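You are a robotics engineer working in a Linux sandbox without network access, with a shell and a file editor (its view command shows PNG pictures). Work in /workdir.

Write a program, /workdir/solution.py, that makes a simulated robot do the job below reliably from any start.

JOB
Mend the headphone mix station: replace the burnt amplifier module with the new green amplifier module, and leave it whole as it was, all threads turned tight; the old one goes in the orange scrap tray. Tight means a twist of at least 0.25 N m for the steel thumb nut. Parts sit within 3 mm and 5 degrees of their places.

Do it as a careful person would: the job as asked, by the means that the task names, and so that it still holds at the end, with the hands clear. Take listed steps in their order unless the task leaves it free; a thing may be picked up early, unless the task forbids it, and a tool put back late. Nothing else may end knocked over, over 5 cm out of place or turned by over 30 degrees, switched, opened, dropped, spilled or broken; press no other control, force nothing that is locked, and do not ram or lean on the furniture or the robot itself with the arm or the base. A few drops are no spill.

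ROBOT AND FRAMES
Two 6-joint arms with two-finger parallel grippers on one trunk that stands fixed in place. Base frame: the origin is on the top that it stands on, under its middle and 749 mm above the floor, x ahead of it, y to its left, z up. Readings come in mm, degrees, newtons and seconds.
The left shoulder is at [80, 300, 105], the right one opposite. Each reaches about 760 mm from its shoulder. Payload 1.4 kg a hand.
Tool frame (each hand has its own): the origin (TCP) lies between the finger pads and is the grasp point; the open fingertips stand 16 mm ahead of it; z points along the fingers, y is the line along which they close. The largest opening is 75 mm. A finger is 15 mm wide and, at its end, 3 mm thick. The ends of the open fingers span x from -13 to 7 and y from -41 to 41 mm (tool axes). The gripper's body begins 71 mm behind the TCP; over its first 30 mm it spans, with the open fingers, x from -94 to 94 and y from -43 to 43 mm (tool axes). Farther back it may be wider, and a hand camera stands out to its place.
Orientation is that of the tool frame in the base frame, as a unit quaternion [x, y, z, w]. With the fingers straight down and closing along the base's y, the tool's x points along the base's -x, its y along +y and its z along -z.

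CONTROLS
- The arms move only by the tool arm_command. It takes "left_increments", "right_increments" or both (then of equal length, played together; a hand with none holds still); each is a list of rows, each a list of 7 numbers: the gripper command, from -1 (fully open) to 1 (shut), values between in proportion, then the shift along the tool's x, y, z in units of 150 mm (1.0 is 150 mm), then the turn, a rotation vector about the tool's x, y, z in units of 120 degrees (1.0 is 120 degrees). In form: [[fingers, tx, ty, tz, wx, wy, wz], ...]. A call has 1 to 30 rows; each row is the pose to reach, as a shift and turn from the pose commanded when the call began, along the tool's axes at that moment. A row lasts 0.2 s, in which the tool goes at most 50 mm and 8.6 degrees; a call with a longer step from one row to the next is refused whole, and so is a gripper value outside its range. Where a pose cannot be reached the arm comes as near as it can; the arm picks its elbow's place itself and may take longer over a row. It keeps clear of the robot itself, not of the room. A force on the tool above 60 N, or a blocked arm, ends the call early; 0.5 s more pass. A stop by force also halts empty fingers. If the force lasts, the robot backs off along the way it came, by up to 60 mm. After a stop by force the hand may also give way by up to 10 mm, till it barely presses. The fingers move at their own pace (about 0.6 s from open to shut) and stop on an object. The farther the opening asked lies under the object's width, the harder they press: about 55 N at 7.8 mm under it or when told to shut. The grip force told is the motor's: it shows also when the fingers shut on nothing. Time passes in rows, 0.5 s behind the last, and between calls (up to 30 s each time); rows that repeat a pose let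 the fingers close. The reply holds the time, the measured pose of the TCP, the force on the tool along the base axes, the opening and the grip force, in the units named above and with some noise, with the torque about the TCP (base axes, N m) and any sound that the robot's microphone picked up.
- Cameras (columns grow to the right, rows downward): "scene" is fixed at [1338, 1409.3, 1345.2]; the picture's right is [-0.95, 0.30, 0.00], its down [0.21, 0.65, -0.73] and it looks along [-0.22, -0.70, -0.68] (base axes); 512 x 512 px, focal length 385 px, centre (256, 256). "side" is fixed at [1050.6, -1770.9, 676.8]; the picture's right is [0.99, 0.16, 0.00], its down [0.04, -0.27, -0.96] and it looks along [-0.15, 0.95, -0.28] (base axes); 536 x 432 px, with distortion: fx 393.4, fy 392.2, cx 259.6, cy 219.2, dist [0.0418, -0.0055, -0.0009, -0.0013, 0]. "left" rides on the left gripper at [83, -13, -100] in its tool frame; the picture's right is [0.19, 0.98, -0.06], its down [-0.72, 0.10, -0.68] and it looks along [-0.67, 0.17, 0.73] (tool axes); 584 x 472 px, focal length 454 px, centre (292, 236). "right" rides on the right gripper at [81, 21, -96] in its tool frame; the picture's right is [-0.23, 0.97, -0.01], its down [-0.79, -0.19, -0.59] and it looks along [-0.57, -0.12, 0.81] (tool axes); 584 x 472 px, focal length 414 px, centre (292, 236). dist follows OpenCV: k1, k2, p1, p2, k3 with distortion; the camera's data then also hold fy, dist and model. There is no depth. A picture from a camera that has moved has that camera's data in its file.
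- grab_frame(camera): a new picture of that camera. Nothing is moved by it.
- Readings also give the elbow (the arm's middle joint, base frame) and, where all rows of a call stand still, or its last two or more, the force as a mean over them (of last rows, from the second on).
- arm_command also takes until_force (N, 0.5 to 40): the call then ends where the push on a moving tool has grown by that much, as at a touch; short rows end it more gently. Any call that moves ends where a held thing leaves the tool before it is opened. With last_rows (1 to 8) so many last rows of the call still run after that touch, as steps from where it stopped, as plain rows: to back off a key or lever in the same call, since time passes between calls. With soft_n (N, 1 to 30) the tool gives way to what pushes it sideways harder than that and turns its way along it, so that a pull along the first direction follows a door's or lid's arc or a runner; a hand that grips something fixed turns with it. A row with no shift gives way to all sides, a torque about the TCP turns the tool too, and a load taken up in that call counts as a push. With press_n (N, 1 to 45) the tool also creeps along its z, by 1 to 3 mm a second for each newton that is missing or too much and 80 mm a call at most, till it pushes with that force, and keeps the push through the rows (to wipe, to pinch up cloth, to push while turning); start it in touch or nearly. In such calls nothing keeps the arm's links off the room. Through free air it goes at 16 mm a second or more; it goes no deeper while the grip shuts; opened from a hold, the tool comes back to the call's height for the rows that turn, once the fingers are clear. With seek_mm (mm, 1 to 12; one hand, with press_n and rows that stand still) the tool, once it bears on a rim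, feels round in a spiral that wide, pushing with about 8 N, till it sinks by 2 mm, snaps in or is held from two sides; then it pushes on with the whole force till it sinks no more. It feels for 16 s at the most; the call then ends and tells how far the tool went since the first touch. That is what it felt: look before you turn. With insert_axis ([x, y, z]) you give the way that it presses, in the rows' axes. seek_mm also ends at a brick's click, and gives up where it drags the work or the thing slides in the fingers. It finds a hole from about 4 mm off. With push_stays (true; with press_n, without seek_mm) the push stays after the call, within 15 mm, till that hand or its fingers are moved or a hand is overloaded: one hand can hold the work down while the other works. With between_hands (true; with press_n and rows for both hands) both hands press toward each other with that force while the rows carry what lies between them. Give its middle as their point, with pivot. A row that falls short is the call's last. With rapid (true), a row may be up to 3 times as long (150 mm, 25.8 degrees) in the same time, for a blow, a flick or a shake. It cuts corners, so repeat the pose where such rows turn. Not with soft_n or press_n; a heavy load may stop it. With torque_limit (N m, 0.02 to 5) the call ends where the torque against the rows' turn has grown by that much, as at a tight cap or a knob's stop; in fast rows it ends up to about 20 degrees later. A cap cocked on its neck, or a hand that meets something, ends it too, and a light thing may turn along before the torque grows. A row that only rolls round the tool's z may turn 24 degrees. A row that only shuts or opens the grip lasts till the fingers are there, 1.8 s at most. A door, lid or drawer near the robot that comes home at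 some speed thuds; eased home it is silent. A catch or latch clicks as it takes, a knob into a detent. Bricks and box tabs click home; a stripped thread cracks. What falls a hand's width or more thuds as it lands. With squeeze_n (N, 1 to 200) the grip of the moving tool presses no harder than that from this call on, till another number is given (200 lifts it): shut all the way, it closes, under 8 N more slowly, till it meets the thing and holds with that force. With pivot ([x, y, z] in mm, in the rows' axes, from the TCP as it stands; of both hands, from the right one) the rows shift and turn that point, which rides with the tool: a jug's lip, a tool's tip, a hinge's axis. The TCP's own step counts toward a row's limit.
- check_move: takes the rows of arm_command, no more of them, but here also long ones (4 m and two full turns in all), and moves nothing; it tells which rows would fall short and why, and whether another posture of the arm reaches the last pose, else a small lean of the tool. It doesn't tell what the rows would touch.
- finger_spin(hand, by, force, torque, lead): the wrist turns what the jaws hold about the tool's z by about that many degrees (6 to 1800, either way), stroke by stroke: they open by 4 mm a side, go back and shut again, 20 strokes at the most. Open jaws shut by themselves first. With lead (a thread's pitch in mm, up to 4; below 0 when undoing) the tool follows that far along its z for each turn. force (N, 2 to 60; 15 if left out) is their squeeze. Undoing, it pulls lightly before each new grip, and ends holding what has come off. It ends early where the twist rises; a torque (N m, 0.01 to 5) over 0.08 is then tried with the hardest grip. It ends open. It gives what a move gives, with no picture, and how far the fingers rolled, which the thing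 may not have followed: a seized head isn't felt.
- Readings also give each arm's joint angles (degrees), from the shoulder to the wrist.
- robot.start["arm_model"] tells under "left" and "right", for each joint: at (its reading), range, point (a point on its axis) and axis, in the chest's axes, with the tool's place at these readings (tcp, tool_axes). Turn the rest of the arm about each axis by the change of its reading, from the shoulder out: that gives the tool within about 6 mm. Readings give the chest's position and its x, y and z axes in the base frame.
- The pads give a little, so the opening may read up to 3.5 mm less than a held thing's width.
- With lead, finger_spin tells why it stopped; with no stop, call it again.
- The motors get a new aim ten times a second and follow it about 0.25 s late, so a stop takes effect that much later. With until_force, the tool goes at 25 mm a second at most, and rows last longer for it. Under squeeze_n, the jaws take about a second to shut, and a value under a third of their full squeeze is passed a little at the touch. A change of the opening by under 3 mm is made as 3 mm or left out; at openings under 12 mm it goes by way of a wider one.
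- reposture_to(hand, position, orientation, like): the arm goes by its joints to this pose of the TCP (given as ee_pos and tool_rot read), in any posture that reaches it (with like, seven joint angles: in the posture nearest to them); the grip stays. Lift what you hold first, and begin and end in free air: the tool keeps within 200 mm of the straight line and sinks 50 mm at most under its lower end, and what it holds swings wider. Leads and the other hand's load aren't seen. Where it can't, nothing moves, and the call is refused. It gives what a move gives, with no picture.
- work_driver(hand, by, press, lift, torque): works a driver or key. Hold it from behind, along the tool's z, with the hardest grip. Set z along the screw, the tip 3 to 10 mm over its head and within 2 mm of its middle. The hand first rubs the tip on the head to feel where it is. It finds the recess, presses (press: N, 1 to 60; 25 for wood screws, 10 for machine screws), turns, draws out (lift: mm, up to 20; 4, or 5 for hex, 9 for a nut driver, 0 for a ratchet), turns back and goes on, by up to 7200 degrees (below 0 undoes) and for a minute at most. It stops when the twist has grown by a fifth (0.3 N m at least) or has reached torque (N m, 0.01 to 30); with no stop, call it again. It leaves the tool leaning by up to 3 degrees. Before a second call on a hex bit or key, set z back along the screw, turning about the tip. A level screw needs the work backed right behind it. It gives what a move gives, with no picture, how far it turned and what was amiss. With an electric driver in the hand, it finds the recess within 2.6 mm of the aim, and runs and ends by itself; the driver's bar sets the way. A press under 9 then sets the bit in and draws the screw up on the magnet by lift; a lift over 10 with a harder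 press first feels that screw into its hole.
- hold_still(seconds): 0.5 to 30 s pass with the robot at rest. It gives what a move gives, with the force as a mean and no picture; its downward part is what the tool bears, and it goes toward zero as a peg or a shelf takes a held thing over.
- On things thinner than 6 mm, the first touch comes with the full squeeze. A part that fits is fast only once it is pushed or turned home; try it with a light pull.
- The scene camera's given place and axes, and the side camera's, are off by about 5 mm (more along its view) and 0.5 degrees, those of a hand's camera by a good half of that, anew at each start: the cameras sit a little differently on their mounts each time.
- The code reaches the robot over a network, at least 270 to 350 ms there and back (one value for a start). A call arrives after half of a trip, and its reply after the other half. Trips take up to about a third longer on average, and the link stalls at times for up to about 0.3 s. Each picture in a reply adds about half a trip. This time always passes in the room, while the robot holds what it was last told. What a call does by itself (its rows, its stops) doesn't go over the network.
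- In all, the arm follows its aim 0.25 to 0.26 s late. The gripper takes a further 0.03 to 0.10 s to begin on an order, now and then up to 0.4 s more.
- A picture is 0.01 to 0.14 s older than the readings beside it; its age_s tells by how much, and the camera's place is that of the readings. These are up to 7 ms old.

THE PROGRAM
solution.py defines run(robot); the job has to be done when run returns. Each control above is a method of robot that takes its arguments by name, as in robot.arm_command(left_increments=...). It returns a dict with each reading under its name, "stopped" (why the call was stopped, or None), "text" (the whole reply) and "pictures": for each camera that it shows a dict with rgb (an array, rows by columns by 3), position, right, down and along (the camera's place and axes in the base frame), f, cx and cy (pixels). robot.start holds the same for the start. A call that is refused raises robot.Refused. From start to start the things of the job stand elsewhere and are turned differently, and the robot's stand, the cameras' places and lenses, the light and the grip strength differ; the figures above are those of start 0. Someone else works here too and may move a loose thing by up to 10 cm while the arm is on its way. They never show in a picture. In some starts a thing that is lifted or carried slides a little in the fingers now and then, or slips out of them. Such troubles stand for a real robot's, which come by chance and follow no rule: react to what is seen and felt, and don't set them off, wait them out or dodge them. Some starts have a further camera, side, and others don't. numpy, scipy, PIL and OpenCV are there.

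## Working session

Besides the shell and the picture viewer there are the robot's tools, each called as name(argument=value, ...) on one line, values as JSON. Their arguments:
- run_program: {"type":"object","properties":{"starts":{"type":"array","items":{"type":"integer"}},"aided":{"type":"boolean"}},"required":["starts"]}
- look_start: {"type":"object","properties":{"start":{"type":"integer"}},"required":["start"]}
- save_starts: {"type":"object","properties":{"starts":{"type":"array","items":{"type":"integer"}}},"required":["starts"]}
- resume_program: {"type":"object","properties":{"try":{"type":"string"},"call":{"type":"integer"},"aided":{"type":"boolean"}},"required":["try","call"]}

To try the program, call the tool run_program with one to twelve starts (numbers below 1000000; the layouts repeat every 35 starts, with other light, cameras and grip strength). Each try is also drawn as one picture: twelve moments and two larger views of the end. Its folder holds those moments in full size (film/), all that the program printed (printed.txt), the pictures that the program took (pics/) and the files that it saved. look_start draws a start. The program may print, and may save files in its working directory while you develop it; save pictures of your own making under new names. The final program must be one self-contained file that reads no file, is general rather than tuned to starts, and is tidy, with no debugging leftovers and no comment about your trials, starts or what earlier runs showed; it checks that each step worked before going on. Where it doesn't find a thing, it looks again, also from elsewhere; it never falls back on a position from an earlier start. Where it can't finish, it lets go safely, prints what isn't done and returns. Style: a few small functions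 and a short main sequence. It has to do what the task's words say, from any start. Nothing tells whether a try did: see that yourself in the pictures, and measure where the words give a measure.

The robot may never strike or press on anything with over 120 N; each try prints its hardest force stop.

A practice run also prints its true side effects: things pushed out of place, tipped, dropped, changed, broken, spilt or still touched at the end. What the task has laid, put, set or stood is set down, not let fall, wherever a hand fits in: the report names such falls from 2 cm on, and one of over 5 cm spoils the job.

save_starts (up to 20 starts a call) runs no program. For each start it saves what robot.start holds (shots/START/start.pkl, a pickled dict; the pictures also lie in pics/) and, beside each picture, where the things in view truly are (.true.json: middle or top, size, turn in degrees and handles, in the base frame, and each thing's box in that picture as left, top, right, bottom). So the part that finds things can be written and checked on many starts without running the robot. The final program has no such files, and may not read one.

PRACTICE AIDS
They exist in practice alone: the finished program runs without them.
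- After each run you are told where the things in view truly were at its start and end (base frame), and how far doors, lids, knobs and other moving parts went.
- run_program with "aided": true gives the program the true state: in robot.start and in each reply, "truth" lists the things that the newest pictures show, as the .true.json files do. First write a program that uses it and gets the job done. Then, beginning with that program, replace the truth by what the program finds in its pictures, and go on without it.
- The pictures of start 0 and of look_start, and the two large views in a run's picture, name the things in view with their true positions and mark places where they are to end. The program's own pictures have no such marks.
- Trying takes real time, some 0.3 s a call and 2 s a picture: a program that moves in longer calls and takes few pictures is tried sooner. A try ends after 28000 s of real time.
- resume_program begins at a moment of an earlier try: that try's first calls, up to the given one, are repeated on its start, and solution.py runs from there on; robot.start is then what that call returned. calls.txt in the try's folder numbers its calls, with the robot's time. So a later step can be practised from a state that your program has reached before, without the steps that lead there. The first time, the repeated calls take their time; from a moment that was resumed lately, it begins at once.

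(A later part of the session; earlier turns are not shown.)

```bash
cd /workdir && cat src/a_geometry.py src/b_vision.py
```

```text
"""Replaces the amplifier module of the headphone mix station.

The hand cameras match edge models of the parts; the same sightings calibrate
both arms.  Units are mm, degrees and newtons, and poses are 4 x 4 matrices.
"""
import contextlib
import functools
import itertools

import cv2
import numpy as np
from scipy.spatial.transform import Rotation

# ------------------------------------------------------------------ poses


def pose(rotation=np.eye(3), position=(0, 0, 0)):
    T = np.eye(4)
    T[:3, :3], T[:3, 3] = rotation, position
    return T


def shift(x=0.0, y=0.0, z=0.0):
    """Translation; takes arrays as well."""
    T = np.zeros(np.broadcast(x, y, z).shape + (4, 4)) + np.eye(4)
    T[..., 0, 3], T[..., 1, 3], T[..., 2, 3] = x, y, z
    return T


def turn(axis, degrees):
    """Rotation about x, y or z (0, 1, 2); takes an array of angles as well."""
    a = np.radians(degrees)
    i, j = (axis + 1) % 3, (axis + 2) % 3
    T = np.zeros(np.shape(a) + (4, 4)) + np.eye(4)
    T[..., i, i] = T[..., j, j] = np.cos(a)
    T[..., j, i], T[..., i, j] = np.sin(a), -np.sin(a)
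    return T


def level(x, y, z, yaw):
    return shift(x, y, z) @ turn(2, yaw)


def yaw_of(T):
    return np.degrees(np.arctan2(T[1, 0] - T[0, 1], T[0, 0] + T[1, 1]))


def pitch_of(T):
    return -np.degrees(np.arcsin(T[2, 0]))


def tilt_of(T):
    return np.degrees(np.arccos(np.clip(T[..., 2, 2], -1, 1)))


def wrap(degrees, period=360):
    return (degrees + period / 2) % period - period / 2


def inv(T):
    return pose(T[:3, :3].T, -T[:3, :3].T @ T[:3, 3])


def apply(T, points):
    return np.asarray(points, float) @ T[:3, :3].T + T[:3, 3]


def exp6(x):
    """Pose from a shift and a rotation vector."""
    return pose(cv2.Rodrigues(np.radians(np.asarray(x[3:], float)))[0], x[:3])


def log6(T):
    return np.r_[T[:3, 3], np.degrees(Rotation.from_matrix(T[:3, :3]).as_rotvec())]


def norm(v):
    return np.linalg.norm(v, axis=-1)


def grid(*axes):
    return np.array(list(itertools.product(*axes)), float).T


SAME, DOWN = np.eye(4), turn(1, 180)

# ------------------------------------------------------------------ the arms' geometry

SHOULDER = {"left": np.array([60., 300, 105]), "right": np.array([60., -300, 105])}
LINKS = [(0, 0, 0), (20, 0, 0), (0, 0, 264), (-60, 0, 245), (0, 0, 74), (0, 0, 0)]
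AXES = [2, 1, 1, 1, 0, 2]
WRIST_TO_TOOL = shift(44, 0, 166.27)
LOWER = np.array([-148, -88, 2, -88, -88, -118.])
UPPER = np.array([148, 118, 175, 88, 88, 118.])
STIFFNESS = np.array([80, 80, 80, 10, 10, 10.])  # N m per radian
TIP, PAD = 15.8, (0, 0, 11)  # the fingertips and the middle of a grip, ahead of the TCP


def frames(side, q):
    """The six link frames and the tool's frame, for one posture or many."""
    T, out = shift(*SHOULDER[side]), []
    for k, (link, axis) in enumerate(zip(LINKS, AXES)):
        T = T @ shift(*link) @ turn(axis, q[..., k])
        out.append(T)
    return out + [T @ WRIST_TO_TOOL]


def forward(side, q):
    return frames(side, q)[-1]


def inverse(side, T):
    """Joint angles for one tool pose or many; NaN where it is out of reach."""
    x, y, z = np.moveaxis((T @ inv(WRIST_TO_TOOL))[..., :3, 3] - SHOULDER[side], -1, 0)
    swing = np.degrees(np.arctan2(y, x))
    R = turn(2, -swing) @ T
    pitch = np.arctan2(R[..., 0, 2], R[..., 2, 2]) % (2 * np.pi)
    r, z = np.hypot(x, y) - 20 - 74 * np.sin(pitch), z - 74 * np.cos(pitch)
    upper, fore = 264, np.hypot(60, 245)
    with np.errstate(invalid="ignore"):
        bend = np.arccos((r * r + z * z - upper ** 2 - fore ** 2) / (2 * upper * fore))
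    lift = np.arctan2(r, z) - np.arctan2(fore * np.sin(bend), upper + fore * np.cos(bend))
    elbow = bend + np.arctan2(60, 245)
    return np.degrees(np.stack([np.radians(swing), lift, elbow, pitch - lift - elbow,
                                -np.arcsin(R[..., 1, 2].clip(-1, 1)), np.arctan2(R[..., 1, 0], R[..., 1, 1])], -1))


def jacobian(side, q, point=(0, 0, 0)):
    """Metres that a point of the tool moves per radian of each joint, for one posture or many."""
    *links, tool = frames(side, q)
    at = (tool @ np.r_[point, 1])[..., :3]
    return np.stack([np.cross(T[..., :3, axis], at - T[..., :3, 3]) for T, axis in zip(links, AXES)], -2) / 1000


# ------------------------------------------------------------------ pictures and edge models
# An edge model is a function of the eye's position (in the part's frame).  It returns rows of
# [point, direction out across the edge, tangent, colour contrast across the edge].

MIX = np.array([[.333, .333, .333], [1.2, -1.2, 0], [.5, .5, -1]], np.float32)
ANY = np.zeros(3)
COARSE, MARGIN = 3, 80
CELL = 3
CHART = np.concatenate(np.meshgrid(np.arange(-150, 660, CELL), np.arange(-780, 780, CELL), 0), -1)


def log_colour(rgb):
    """Brightness and two colour differences, all but free of the lighting."""
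    return np.log(np.asarray(rgb, np.float32) + 20) @ MIX.T


def contrast(inside, outside):
    d = log_colour(outside) - log_colour(inside)
    return d / norm(d)


def likeness(colours, rgb):
    """From 0 to 1, how much these logarithmic colours resemble a paint, which glare may make pale."""
    brightness, *hue = log_colour(rgb)
    depth = np.clip(colours[..., 1:] @ hue / norm(hue) ** 2, .35, 1)
    unlike = np.hypot(.2 * (colours[..., 0] - brightness), norm(colours[..., 1:] - depth[..., None] * hue))
    return np.sqrt(depth) * np.exp(-(unlike / (.32 + .15 * norm(hue))) ** 2)


def line(a, b, out, colour=ANY, n=8):
    a, b = np.array(a, float), np.array(b, float)
    t = (np.arange(n) + .5) / n
    return np.c_[a + t[:, None] * (b - a), np.tile(np.r_[out, (b - a) / norm(b - a), colour], (n, 1))]


def circle(centre, radius, colour=ANY, n=24):
    a = (np.arange(n) + .5) * 2 * np.pi / n
    out = np.c_[np.cos(a), np.sin(a), 0 * a]
    return np.c_[centre + radius * out, out, -out[:, 1], out[:, 0], 0 * a, np.tile(colour, (n, 1))]


def rectangle(centre, length, width, colour=ANY, step=5):
    corners = np.add(centre, np.array([[-1, -1, 0], [1, -1, 0], [1, 1, 0], [-1, 1, 0]]) * (length / 2, width / 2, 0))
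    outs = [(0, -1, 0), (1, 0, 0), (0, 1, 0), (-1, 0, 0)]
    return np.vstack([line(corners[i], corners[(i + 1) % 4], outs[i], colour, int((length, width)[i % 2] / step) + 1)
                      for i in range(4)])


def stripe(a, b, width, colour, n):
    """The two edges of a level line of this width."""
    out = np.cross((0, 0, 1), np.subtract(b, a)) / norm(np.subtract(b, a))
    return np.vstack([line(a + s * width / 2 * out, b + s * width / 2 * out, s * out, colour, n) for s in (-1, 1)])


def flanks(eye, centre, radius, low, high, colour=ANY, n=4):
    """The two outlines of an upright cylinder."""
    d = eye[:2] - centre[:2]
    half = np.arccos(min(radius / (norm(d) + 1e-9), 1))
    outs = [np.array([np.cos(a), np.sin(a), 0]) for a in np.arctan2(d[1], d[0]) + np.array([half, -half])]
    return np.vstack([line(centre + radius * o + (0, 0, low), centre + radius * o + (0, 0, high), o, colour, n)
                      for o in outs])


def facing(edges, eye, sign=1):
    """The edges on the side towards the eye, or with sign -1 on the far side."""
    return edges[sign * ((eye - edges[:, :3]) * edges[:, 3:6]).sum(1) > 0]


def unhidden(edges, eye, cylinders=(), boxes=()):
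    """Drops the edges behind upright cylinders (x, y, radius, low, high) or boxes (low, high)."""
    P = edges[:, :3] + .6 * edges[:, 3:6]
    D = np.where(np.abs(eye - P) < 1e-9, 1e-9, eye - P)
    hidden = np.zeros(len(P), bool)
    for x, y, radius, low, high in cylinders:
        q = P[:, :2] - (x, y)
        a, b = (D[:, :2] ** 2).sum(1), (q * D[:, :2]).sum(1)
        root = np.sqrt(np.maximum(b * b - a * ((q * q).sum(1) - radius ** 2), 0))
        t0, t1 = (low - P[:, 2]) / D[:, 2], (high - P[:, 2]) / D[:, 2]
        enter = np.maximum((-b - root) / a, np.minimum(t0, t1))
        hidden |= np.minimum((root - b) / a, np.maximum(t0, t1)) > np.maximum(enter, 0) + 1e-3
    for low, high in boxes:
        t0, t1 = (np.array(low) - P) / D, (np.array(high) - P) / D
        hidden |= np.maximum(t0, t1).min(1) > np.maximum(np.minimum(t0, t1).max(1), 0) + 1e-3
    return edges[~hidden]


def turned(eye, profile, colour=ANY):
    """The outline of a part that is turned about z; its profile is (radius, height) from the bottom up."""
    corners = np.array([(0, profile[0][1]), *profile, (0, profile[-1][1])])
    normals = np.diff(corners, axis=0)[:, ::-1] * (1, -1)
    edges = [flanks(eye, np.zeros(3), r, low + .5, high - .5, colour, int((high - low) / 2))
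             for (r, low), (same, high) in itertools.pairwise(profile) if r == same and high - low > 3]
    for (r, z), faces in zip(profile, itertools.pairwise(normals / norm(normals)[:, None])):
        ring = circle((0, 0, z), r, colour, 32)
        lit = np.c_[((eye - ring[:, :3]) * ring[:, 3:6]).sum(1), np.full(32, eye[2] - z)] @ np.transpose(faces) > 0
        ring[:, 3:6] = ring[:, 3:6] * sum(faces)[0] + (0, 0, sum(faces)[1])
        edges.append(ring[lit[:, 0] != lit[:, 1]])
    return np.vstack(edges)


def camera_pose(picture):
    u, _, vt = np.linalg.svd(np.array([picture["right"], picture["down"], picture["along"]]).T)
    return pose(u @ vt, picture["position"])


def sample(image, uv):
    uv = uv.astype(np.float32)
    return cv2.remap(image, uv[..., 0], uv[..., 1], cv2.INTER_LINEAR, borderMode=cv2.BORDER_REPLICATE)


def room_in(mask):
    """How far each cell of the chart lies within a mask."""
    return CELL * cv2.distanceTransform(np.pad(np.uint8(mask)[1:-1, 1:-1], 1), cv2.DIST_L2, 5)


def on_chart(chart, points):
    cells = np.nan_to_num((points - CHART[0, 0])[..., 1::-1] / CELL).round().clip(0, np.subtract(chart.shape, 1)).astype(int)
    return chart[cells[..., 0], cells[..., 1]]


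class Match:
    """A fitted pose, the share and number of edge points that agree, and the fit's information."""

    def __init__(self, T, share=0.0, count=0, information=None):
        self.T, self.share, self.count, self.information = T, share, count, information
        self.worth = (share - .5) * np.sqrt(count)


class View:
    """A picture and its camera's pose; parts are fitted in the frame that this pose is given in."""

    def __init__(self, picture, camera):
        self.picture, self.rgb, self.f, self.camera = picture, picture["rgb"], picture["f"], camera
        self.centre = np.array([picture["cx"], picture["cy"]]) - .5
        self.soft = cv2.GaussianBlur(self.rgb.astype(np.float32), (0, 0), .7)
        self.covered = np.zeros(self.rgb.shape[:2], np.uint8)
        self.size = np.array(self.covered.shape[::-1])

    def pixel(self, Q):
        return Q[..., :2] / np.maximum(Q[..., 2:], 1) * self.f + self.centre

    def project(self, points):
        return self.pixel(apply(inv(self.camera), points))

    def cover(self, points):
        """Marks the outline of these points as hiding what lies behind it."""
        Q = apply(inv(self.camera), points)
        if Q[:, 2].max() > 10:
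            hull = cv2.convexHull(self.pixel(np.maximum(Q, (-1e9, -1e9, 5))).round().astype(np.int32))
            cv2.fillConvexPoly(self.covered, hull, 1)
            cv2.polylines(self.covered, [hull], True, 1, 8)

    def shows(self, uv):
        inside = ((uv > 3) & (uv < self.size - 4)).all(-1)
        uv = np.where(inside[..., None], uv, 0).round().astype(int)
        return inside & (self.covered[uv[..., 1], uv[..., 0]] == 0)

    def chart(self, height):
        """The colours of a level plane as seen from above, and where the picture shows it well."""
        points = CHART + (0, 0, height)
        uv, away = self.project(points), norm(points - self.camera[:3, 3])
        return log_colour(sample(self.soft, uv)), self.shows(uv) & (away < 2.1 * (self.camera[2, 3] - height))

    def patches(self, colour, radius, height, count, region=True):
        """The places on a level plane that look most like a round patch of this colour."""
        colours, seen = self.chart(height)
        blurred = cv2.GaussianBlur(np.dstack([colours * seen[..., None], seen]), (0, 0), .45 * radius / CELL)
        colours = blurred[..., :3] / (blurred[..., 3:] + 1e-6)
        around = [np.where(np.roll(seen, step, (0, 1)), norm(colours - np.roll(colours, step, (0, 1))), .3)
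                  for step in circle(ANY, 2 * radius / CELL, n=8)[:, :2].round().astype(int)]
        score = np.tanh(2 * np.sort(around, 0)[:4].mean(0)) * likeness(colours, colour) * seen * region
        peaks = (score > .02) & (score == cv2.dilate(score, np.ones((radius, radius))))
        return CHART[peaks][np.argsort(-score[peaks])[:count]] + (0, 0, height)

    def share_painted(self, points, colour):
        """The share of these points that show a paint, or glare that may hide it."""
        uv = self.project(points)
        rgb, shown = sample(self.soft, uv[None])[0], self.shows(uv)
        return np.sum(shown & ((likeness(log_colour(rgb), colour) > .3) | (rgb.min(1) > 190))) / max(shown.sum(), 1)

    def outline(self, model, C):
        """The model's edges for a pose in the camera's frame, with their pixels and normals."""
        edges = model(inv(C)[:3, 3])
        Q = apply(C, edges[:, :3])
        edges, Q = edges[Q[:, 2] > 20], Q[Q[:, 2] > 20]
        uv = self.pixel(Q)
        out, along = (self.pixel(Q + .1 * edges[:, k:k + 3] @ C[:3, :3].T) - uv for k in (3, 6))
        normals = along[:, ::-1] * (1, -1) / (norm(along)[:, None] + 1e-12)
        return edges, uv, normals * np.where((normals * out).sum(1) < 0, -1, 1)[:, None]

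    def edge_offsets(self, uv, normals, colours, reach):
        """How far along each normal the nearest fitting edge lies, and its strength."""
        steps = np.arange(-reach - 2, reach + 3.0)
        spots = uv[:, None] + steps[:, None] * normals[:, None]
        rgb = sum(sample(self.soft, spots + k * (normals[:, ::-1] * (-1, 1))[:, None]) for k in (-1, 0, 1)) / 3
        profile = log_colour(rgb)
        change, steps = profile[:, 2:] - profile[:, :-2], steps[1:-1]
        rise = np.where(colours.any(1)[:, None], np.einsum("nkc,nc->nk", change, colours), norm(change))
        rise *= rise > .45 * norm(change)
        peaks = rise * (rise >= np.roll(rise, 1, 1)) * (rise > np.roll(rise, -1, 1))
        peaks[:, [0, -1]] = 0
        worth = np.minimum(peaks, .25 + .2 * peaks) * np.exp(-.5 * (steps / (.7 * reach)) ** 2)
        n, k = np.arange(len(uv)), worth.argmax(1).clip(2, len(steps) - 3)
        plain = rgb[:, 2:] - rgb[:, :-2]
        near = np.einsum("nkc,nc->nk", plain[n[:, None], k[:, None] + np.arange(-2, 3)], plain[n, k])
        m = near[:, 1:4].argmax(1)
        a, b, c = near[n, m], near[n, m + 1], near[n, m + 2]
        return steps[k] + m - 1 + np.clip(.5 * (a - c) / np.minimum(a - 2 * b + c, -1e-6), -.5, .5), peaks[n, k]

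    def fit(self, model, T, sigma, reaches=(10, 6, 4, 3, 3), prior=None, axes=SAME):
        """Fits a part's pose; sigma is the room around the prior, along axes given in the part's frame."""
        C, expected = inv(self.camera) @ T, inv(self.camera) @ (T if prior is None else prior)
        scaled = np.transpose([log6(inv(axes) @ exp6(.01 * step) @ axes) / .01 / sigma for step in np.eye(6)])
        stiffness = scaled.T @ scaled
        for reach in reaches:
            edges, uv, normals = self.outline(model, C)
            seen = self.shows(uv)
            if seen.sum() < 8:
                return Match(T)
            edges, uv, normals = edges[seen], uv[seen], normals[seen]
            offsets, strength = self.edge_offsets(uv, normals, edges[:, 9:], reach)
            goal = (uv * normals).sum(1) + offsets
            for cut in (1.3 * reach, .65 * reach, .43 * reach):
                Q = apply(C, edges[:, :3])
                miss = goal - (self.pixel(Q) * normals).sum(1)
                pull = np.c_[normals, -(normals * Q[:, :2]).sum(1) / Q[:, 2]] * self.f / Q[:, 2:] @ C[:3, :3]
                J = np.c_[pull, np.radians(np.cross(edges[:, :3], pull))]
                weight = np.clip((strength - .03) / .12, 0, 1) * np.clip(1 - (miss / cut) ** 2, 0, 1) ** 2
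                information = J.T @ (J * weight[:, None]) + stiffness
                C = C @ exp6(np.linalg.solve(information, J.T @ (weight * miss) - stiffness @ log6(inv(expected) @ C)))
        good = (np.abs(miss) < 1) & (strength > .05)
        return Match(self.camera @ C, good.mean(), good.sum(), information)

    @functools.lru_cache(1)
    def gradients(self):
        small = cv2.resize(log_colour(self.soft), None, fx=1 / COARSE, fy=1 / COARSE, interpolation=cv2.INTER_AREA)
        clear = cv2.resize(self.covered, small.shape[1::-1], interpolation=cv2.INTER_NEAREST)[..., None] == 0
        return [cv2.Sobel(cv2.GaussianBlur(small, (0, 0), .6), -1, 1 - k, k, ksize=1) * clear for k in (0, 1)]

    @functools.lru_cache(256)
    def response(self, direction, *colour):
        """Coarse map of how well, from 0 to 60, the picture shows an edge of this direction and contrast."""
        (gx, gy), (c, s) = self.gradients(), np.float32([np.cos(direction * np.pi / 8), np.sin(direction * np.pi / 8)])
        across, along = gx * c + gy * s, gx * s - gy * c
        power, stray = (np.einsum("ijc,ijc->ij", g, g) for g in (across, along))
        fitting = np.maximum(across @ np.float32(colour), 0) ** 2 if any(colour) else power
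        return np.pad(np.uint8(60 * fitting / (power + 2 * stray + .02)), MARGIN)

    def slide(self, model, T, reach):
        """Slides a model up to reach pixels over the picture; gives the best score and pose."""
        m, C = min(int(reach / COARSE), MARGIN // 2), inv(self.camera) @ T
        edges, uv, normals = self.outline(model, C)
        cells = ((uv + .5) / COARSE - .5).round().astype(int)
        directions = (np.arctan2(normals[:, 1], normals[:, 0]) * 8 / np.pi).round().astype(int) % 16
        near = ((cells >= -m) & (cells < self.size // COARSE + m)).all(1)
        score = np.zeros((2 * m + 1, 2 * m + 1), np.uint16)
        for (u, v), direction, colour in zip((cells[near] + MARGIN).tolist(), directions[near].tolist(), edges[near, 9:].tolist()):
            score += self.response(direction, *colour)[v - m:v + m + 1, u - m:u + m + 1]
        dv, du = (np.array(np.unravel_index(score.argmax(), score.shape)) - m) * COARSE / self.f
        if C[2, 3] > 40:
            return score.max(), self.camera @ shift(du * C[2, 3], dv * C[2, 3]) @ C
        return score.max(), T
```

```bash
cd /workdir && cat src/c_parts.py src/d_calibration.py
```

```text
# ------------------------------------------------------------------ the parts
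# The station's frame lies in the middle of the faceplate's top, x along the knobs, y towards the meter.

PLATE_TOP = 43  # over the table
BLACK, GREY, WHITE, CREAM = (30, 30, 30), (150, 140, 145), (235, 225, 225), (240, 200, 140)
KNOB_COLOURS = {"red": (200, 30, 40), "yellow": (235, 185, 30), "green": (30, 140, 60),
                "blue": (25, 70, 170), "white": WHITE}
SHAFTS = [np.array([x, -32., 0]) for x in range(-84, 85, 42)]
STUDS = [np.array([x, 34., 0]) for x in (-86, 86)]
BOARD = -30.3  # the circuit board's top


def finger_edges(width):
    def model(eye):
        edges = []
        for s in (-1, 1):
            tip, knee, root, back, heel, front = (np.array([x, s * (width / 2 + y), z]) for x, y, z in (
                (6.6, 2.94, 14.4), (6.73, 7.53, -12.55), (7.2, 25, -55.3), (-6.7, 0, 14.4), (-40, 1.1, -30), (6.6, 0, 14.4)))
            edges += [line(tip + .08 * (knee - tip), knee + .1 * (tip - knee), (0, s, 0), n=12),
                      line(knee + .08 * (root - knee), root + .2 * (knee - root), (0, s, 0), n=14),
                      line(front + (0, .8 * s, .3), front + (0, 2 * s, .3), (0, 0, 1), n=2)]
            if s * eye[1] < width / 2 - 4:
                edges += [line(back + .1 * (heel - back), heel, (0, -s, 0), n=16),
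                          line(front + .15 * (back - front), back + .2 * (front - back), (0, -s, 0), n=5)]
        return np.vstack(edges)
    return model


def finger_hulls(width):
    """Convex pieces of the fingers and their slide, in the tool's frame."""
    cuts = [(15.5, -7, 3), (-12.5, -26, 7.6), (-56, -50, 26), (-90, -50, 27)]
    hulls = [[(x, s * (width / 2 + y), z) for z, back, thick in pair for x in (7, back) for y in (0, thick)]
             for s in (-1, 1) for pair in zip(cuts, cuts[1:])]
    return hulls + [list(itertools.product((7, -60), (-70, 70), (-62, -100)))]


class Part:
    """A thing with an edge model, whose frame lies in the middle of its underside.

    solids: its boxes.  patch: middle and radius of a patch of its colour.  lies: the tilts at which it can rest.
    spins: turns that change only its markings.  pinch, width, yaws, pitches: where and how it is grasped.
    entry: how high over its seat it first touches.  slant: how far from a resting tilt it may be seen.
    lean: how far the hand may lean while it mounts the part.  hover: how far the hand rises to be clear.
    play: how far off its seat it may be and still go in.
    """

    lies, spins, slant, weight, lean, hover, play = [SAME], [0], 1, 0, 40, 38, .8
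    yaws, pitches = range(0, 360, 15), (0, -12, 12, -25, 25, -45, 45, -90, 90, -135, 135)

    def __init__(self, name, colour, home=SAME, seated=True):
        self.name, self.colour, self.home, self.seated = name, colour, home, seated
        self.T, self.astray = None, not seated  # where it lies loose, and whether that needs a fresh look
        self.rise, self.clicked = 0, False  # how high over its seat it is mounted, and whether it was heard to snap in

    @property
    def opening(self):
        return self.width + 15

    @property
    def corners(self):
        return np.vstack([grid(*zip(*solid)).T for solid in self.solids])

    def grasp(self, yaw, pitch):
        """The tool's pose in the part's frame; takes arrays as well."""
        rise = np.interp(np.abs(pitch), (0, 45, 135), (0, 4.5, -1.5))
        return shift(*self.pinch) @ level(0, 0, rise, yaw) @ turn(1, pitch) @ shift(*PAD) @ DOWN

    def grasps(self):
        return self.grasp(*grid(self.yaws, self.pitches))


class Knob(Part):
    solids, patch = [((-10.5, -10.5, 0), (10.5, 10.5, 22))], ((0, 0, 11), 12)
    lies, spins = [SAME, turn(0, 93), turn(0, 180)], range(0, 360, 15)
    pinch, width, entry = (0, 0, 10.5), 20.6, 14.4
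    PROFILE = [(12.35, 0), (12.35, 2), (10.4, 3.5), (10.4, 21.1), (9.5, 22)]

    def edges(self, eye):
        paint, width = (BLACK, 2.2) if self.colour[1] > 150 else (WHITE, 2.6)
        paint, hue = contrast(paint, self.colour), contrast(self.colour, GREY) * (.6, 1, 1)
        edges = [turned(eye, self.PROFILE, hue / norm(hue) if norm(hue[1:]) > .5 else ANY)]
        if eye[2] > 35:
            edges += [stripe((0, .5, 22.5), (0, 10, 22.5), width, paint, 6), line((-.6, 0, 22.5), (.6, 0, 22.5), (0, -1, 0), paint, 2)]
        if eye[1] > 10 + abs(eye[0]) / 2:
            edges += [line((s * width / 2, 10.65, 6), (s * width / 2, 10.65, 20), (s, 0, 0), paint, 7) for s in (-1, 1)]
        return unhidden(np.vstack(edges), eye, [(0, 0, 10.3, 0, 21), (0, 0, 12, 0, 2)])


class Nut(Part):
    solids, patch = [((-12, -12, 0), (12, 12, 15))], ((0, 0, 10), 13)
    lies = [SAME, turn(0, 48), turn(0, 90), turn(0, 180)]
    pinch, width, entry, lean, hover = (0, 0, 9.5), 24.5, 6, 18, 24
    PROFILE = [(7.4, 0), (7.4, 5), (11.95, 5), (12.8, 5.9), (12.8, 13.9), (11.95, 14.9)]

    def edges(self, eye):
        edges = [turned(eye, self.PROFILE), circle((0, 0, 14.9 * (eye[2] > 7)), 3.2, contrast(BLACK, GREY), 10),
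                 facing(circle((0, 0, 14.9), 11.95, n=32) if eye[2] > 7 else circle((0, 0, 0), 7.4), eye)]
        return unhidden(np.vstack(edges), eye, [(0, 0, 12.3, 5.5, 14.4), (0, 0, 7.2, .3, 6)])


class Module(Part):
    solids, patch = [((-15, -15, 6), (15, 15, 24)), ((-10, -3, 0), (10, 3, 6))], ((0, 0, 15), 17)
    lies = [SAME, turn(0, 21), turn(0, 40), turn(0, 90), turn(0, 180)]
    spins = yaws = (0, 90, 180, 270)
    pinch, width, entry, slant, play = (0, 0, 16.5), 30, 5, 10, .45
    LETTERS = [(-9.7, 2.2, -7.6, 8.3), (-4.9, 2.2, -7, 8.3), (-2.65, 2.2, -2.65, 8.3), (2.7, 2.2, 2.7, 8.3),
               (5.4, 2.2, 5.4, 8.3), (-1.7, 7.7, -.3, 2.9), (1.7, 7.7, .3, 2.9), (6, 8.1, 9, 8.1),
               (-8, -8.4, -4.7, -8.4), (-.9, -8.7, -.9, -3.5), (3.3, -3.5, 5, -8.3), (7.3, -3.5, 5.6, -8.3)]

    def __init__(self, name, colour, burnt):
        super().__init__(name, colour, shift(0, 24, -30), seated=burnt)
        self.lean = 170 if burnt else self.lean
        ink = contrast((210, 210, 170), colour)
        self.letters = np.vstack([stripe((x0, y0, 24), (x1, y1, 24), 1.22, ink, 2)
                                  for x0, y0, x1, y1 in self.LETTERS[:2 if burnt else None]])

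    def edges(self, eye):
        edges = [self.letters] * int(eye[2] > 24 + .15 * norm(eye)) + [rectangle((0, 0, 0), 20, 6, step=1.5)] * int(eye[2] < 0)
        for T in turn(2, self.spins):
            x, y, z = apply(T.T, eye)
            for a, b, out, next_face_seen in (((14.7, -13, 23.7), (14.7, 13, 23.7), (1, 0, 1), z > 24),
                                              ((14.7, -13, 6), (14.7, 13, 6), (1, 0, -1), z < 6),
                                              ((14.7, 14.7, 8), (14.7, 14.7, 22.5), (1, 1, 0), y > 15)):
                if x > 15 or next_face_seen:
                    edges.append(line(*apply(T, (a, b, out)), n=4 if x > 15 and next_face_seen else 8))
        return np.vstack(edges)


class Tray(Part):
    solids = [((-45, y, 0), (45, y + 4, 22)) for y in (-45, 41)] + [((x, -45, 0), (x + 4, 45, 22)) for x in (-45, 41)]
    patch, slant, floor = ((0, 0, 11), 45), 4, 4

    def edges(self, eye):
        outside = contrast(self.colour, GREY)
        return np.vstack([facing(rectangle((0, 0, 22), 90, 90, outside), eye, -1), facing(rectangle((0, 0, 22), 90, 90), eye),
                          facing(rectangle((0, 0, 0), 90, 90, outside), eye), rectangle((0, 0, 22), 82, 82, step=7)])


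class Plate(Part):
    """The faceplate; its frame is the station's."""

    solids, patch = [((-110, -65, -3), (110, 65, 0)), ((-29.9, 11.1, 0), (29.9, 40.9, 19.5))], (SHAFTS[3] + (0, 0, 4), 17)
    pinch, width, yaws, pitches = (0, 26, 8), 30, (0, 180), (0, -12, 12, -25, 25)
    entry, slant, weight, play, hover = 18.4, 4, 4.8, 1.5, 44

    def __init__(self):
        super().__init__("faceplate", (70, 100, 165))
        edges = [rectangle((0, 0, 0), 219.3, 129.5, step=5.5),
                 rectangle((0, 26, 20), 52.3, 22.3, contrast(CREAM, (60, 50, 50)), 4),
                 rectangle((0, 26, 0), 60, 30, contrast(BLACK, GREY), 4.5)]
        for colour, at in zip(KNOB_COLOURS.values(), SHAFTS):
            edges += [circle(at, 17, contrast(colour, GREY), 32), circle(at, 14, contrast(GREY, colour), 20),
                      circle(at + (0, 21.5, 0), 1.75, contrast(BLACK, GREY), 6)]
        self.print, self.fittings = np.vstack(edges), []

    def edges(self, eye):
        edges, cylinders = [self.print], []
        for part in self.fittings:
            at = part.home[:3, 3]
            if part.seated and isinstance(part, Knob):
                edges += [flanks(eye, at, 10.5, 5, 18), facing(circle(at + (0, 0, 21.3), 10.3), eye, -1)]
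                cylinders += [(*at[:2], 9, 0, 21), (*at[:2], 11.5, 0, 4)]
            elif part.seated:
                cylinders.append((*at[:2], 12.5, 6, 18))
        return unhidden(np.vstack(edges), eye, cylinders, self.solids[1:])


class Case(Part):
    """The open case: rim, tracks, resistors, potentiometers and studs.  Its frame is the station's."""

    WALLS = [((-110, y, -43), (110, y + 3, -4)) for y in (-65, 62)] + [((x, -65, -43), (x + 3, 65, -4)) for x in (-110, 107)]
    PINS = [(at - 3, at + (3, 3, top)) for places, top in ((SHAFTS, 15.4), (STUDS, 7)) for at in places]
    solids = WALLS + PINS + [((-110, -65, -43), (110, 65, BOARD)), ((-16, 8, BOARD), (16, 40, -24))]
    solids += [(at - (8, 8, 30), at + (8, 8, -6)) for at in SHAFTS + STUDS]
    patch, slant = ((0, 0, -20), 60), 4

    def __init__(self):
        super().__init__("case", (30, 85, 40))
        track, resistor = (contrast(colour, self.colour) for colour in ((90, 170, 100), (170, 150, 110)))
        edges = [rectangle((0, 0, -3), 219, 129.3, step=6), rectangle((0, 0, -3), 213.8, 123.8, step=9)]
        for s in (-1, 1):
            edges += [stripe((s * 14, -1.05, BOARD), (s * 83, -1.05, BOARD), 1.47, track, 12),
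                      stripe((s * 8, -3.46, BOARD), (s * 38, -3.46, BOARD), 1.47, track, 4)]
            edges += [rectangle((s * x, y, -27.8), 8.5, 2.6, resistor) for x in (45, 60) for y in (51.85, 44.9, -5.8)]
        for x, y, _ in SHAFTS:
            edges += [stripe((x, -22, BOARD), (x, -8 if abs(x) == 42 else -2, BOARD), 1.47, track, 5), circle((x, y, -7.94), 8.7, n=16)]
        self.inside = np.vstack(edges)

    def edges(self, eye):
        edges = [self.inside] + [facing(circle(at + (0, 0, 6.9), 2.1, n=10), eye, -1) for at in STUDS]
        cylinders = [(*at[:2], 6, -30, -3) for at in STUDS]
        for at in SHAFTS:
            edges += [facing(circle(at + (0, 0, 15.4), 2.2, n=10), eye, -1), flanks(eye, at, 3.4, -6, 0, n=2)]
            cylinders += [(*at[:2], 8.8, -30, -8.8), (*at[:2], 3, -8, 13)]
        return unhidden(np.vstack(edges), eye, cylinders, self.WALLS + [((-17, 7, -30), (17, 41, -6))])


# ------------------------------------------------------------------ calibration


class Calibration:
    """Kalman filter over each arm's joint offsets, play and tool error, and the station's pose."""

    ARM_SIGMA = np.r_[1.5, 1.2, 1.5, 2.5, 2, 2.5, [.14] * 6, .8, .6, .8, .3, .3, .6]
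    PLACE = {"left": np.arange(18), "right": np.arange(18, 36)}

    def __init__(self):
        self.x = np.zeros(40)
        self.P = np.diag(np.r_[self.ARM_SIGMA, self.ARM_SIGMA, [30.] * 4] ** 2)

    def offsets(self, side):
        return self.x[self.PLACE[side][:6]]

    def tool(self, side, q, x=None):
        """The tool's true pose at these joint readings."""
        x = (self.x if x is None else x)[self.PLACE[side]]
        return forward(side, q + x[:6] + x[6:12]) @ exp6(x[12:])

    def joints(self, side, T):
        """The joint readings at which the tool truly has this pose."""
        x = self.x[self.PLACE[side]]
        return inverse(side, T @ inv(exp6(x[12:]))) - x[:6] - x[6:12]

    @property
    def station(self):
        return level(*self.x[36:])

    def restart_station(self, T):
        """Forgets where the station was; it stands near T."""
        self.x[36:] = *T[:3, 3], yaw_of(T)
        self.P[36:, 36:] += np.eye(4) * 30 ** 2

    def moved(self, side, travel):
        """Joints that turn lose what was known of their play, and the offsets drift with the posture."""
        offsets, play = self.PLACE[side][:6], self.PLACE[side][6:12]
        keep = np.ones(40)
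        keep[play] = .5 * np.exp(-np.abs(travel) / 20) + .5 * np.exp(-np.abs(travel) / 1)
        self.x, self.P = self.x * keep, self.P * np.outer(keep, keep)
        self.P[play, play] += (1 - keep[play] ** 2) * self.ARM_SIGMA[6:12] ** 2
        self.P[offsets, offsets] += 1e-4 * np.abs(travel)

    def update(self, side, q, match):
        """Takes in a sighting of the station."""
        in_tool = inv(self.tool(side, q)) @ match.T
        self.moved(side, np.full(6, .3))

        def miss(x):
            return log6(inv(self.tool(side, q, x) @ in_tool) @ level(*x[36:]))
        noise = np.linalg.inv(match.information) + np.diag(np.square([.1, .1, .15, .08, .08, .06]))
        self.P[36:, 36:] += np.diag(np.square([.15, .15, 0, .04]))
        x, H = self.x, np.zeros((6, 40))
        for first in (True, False):
            error = miss(x)
            for k in np.r_[self.PLACE[side], 36:40]:
                H[:, k] = (miss(x + .01 * np.eye(40)[k]) - error) / .01
            if first and error @ np.linalg.solve(H @ self.P @ H.T + noise, error) > 25:
                self.P[36:, 36:] += np.diag(np.square([norm(error[:2]), norm(error[:2]), 0, error[5]]))
            gain = self.P @ H.T @ np.linalg.inv(H @ self.P @ H.T + noise)
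            x = self.x - gain @ (error + H @ (self.x - x))
        self.x, self.P = x, self.P - gain @ H @ self.P
        self.P = (self.P + self.P.T) / 2
```

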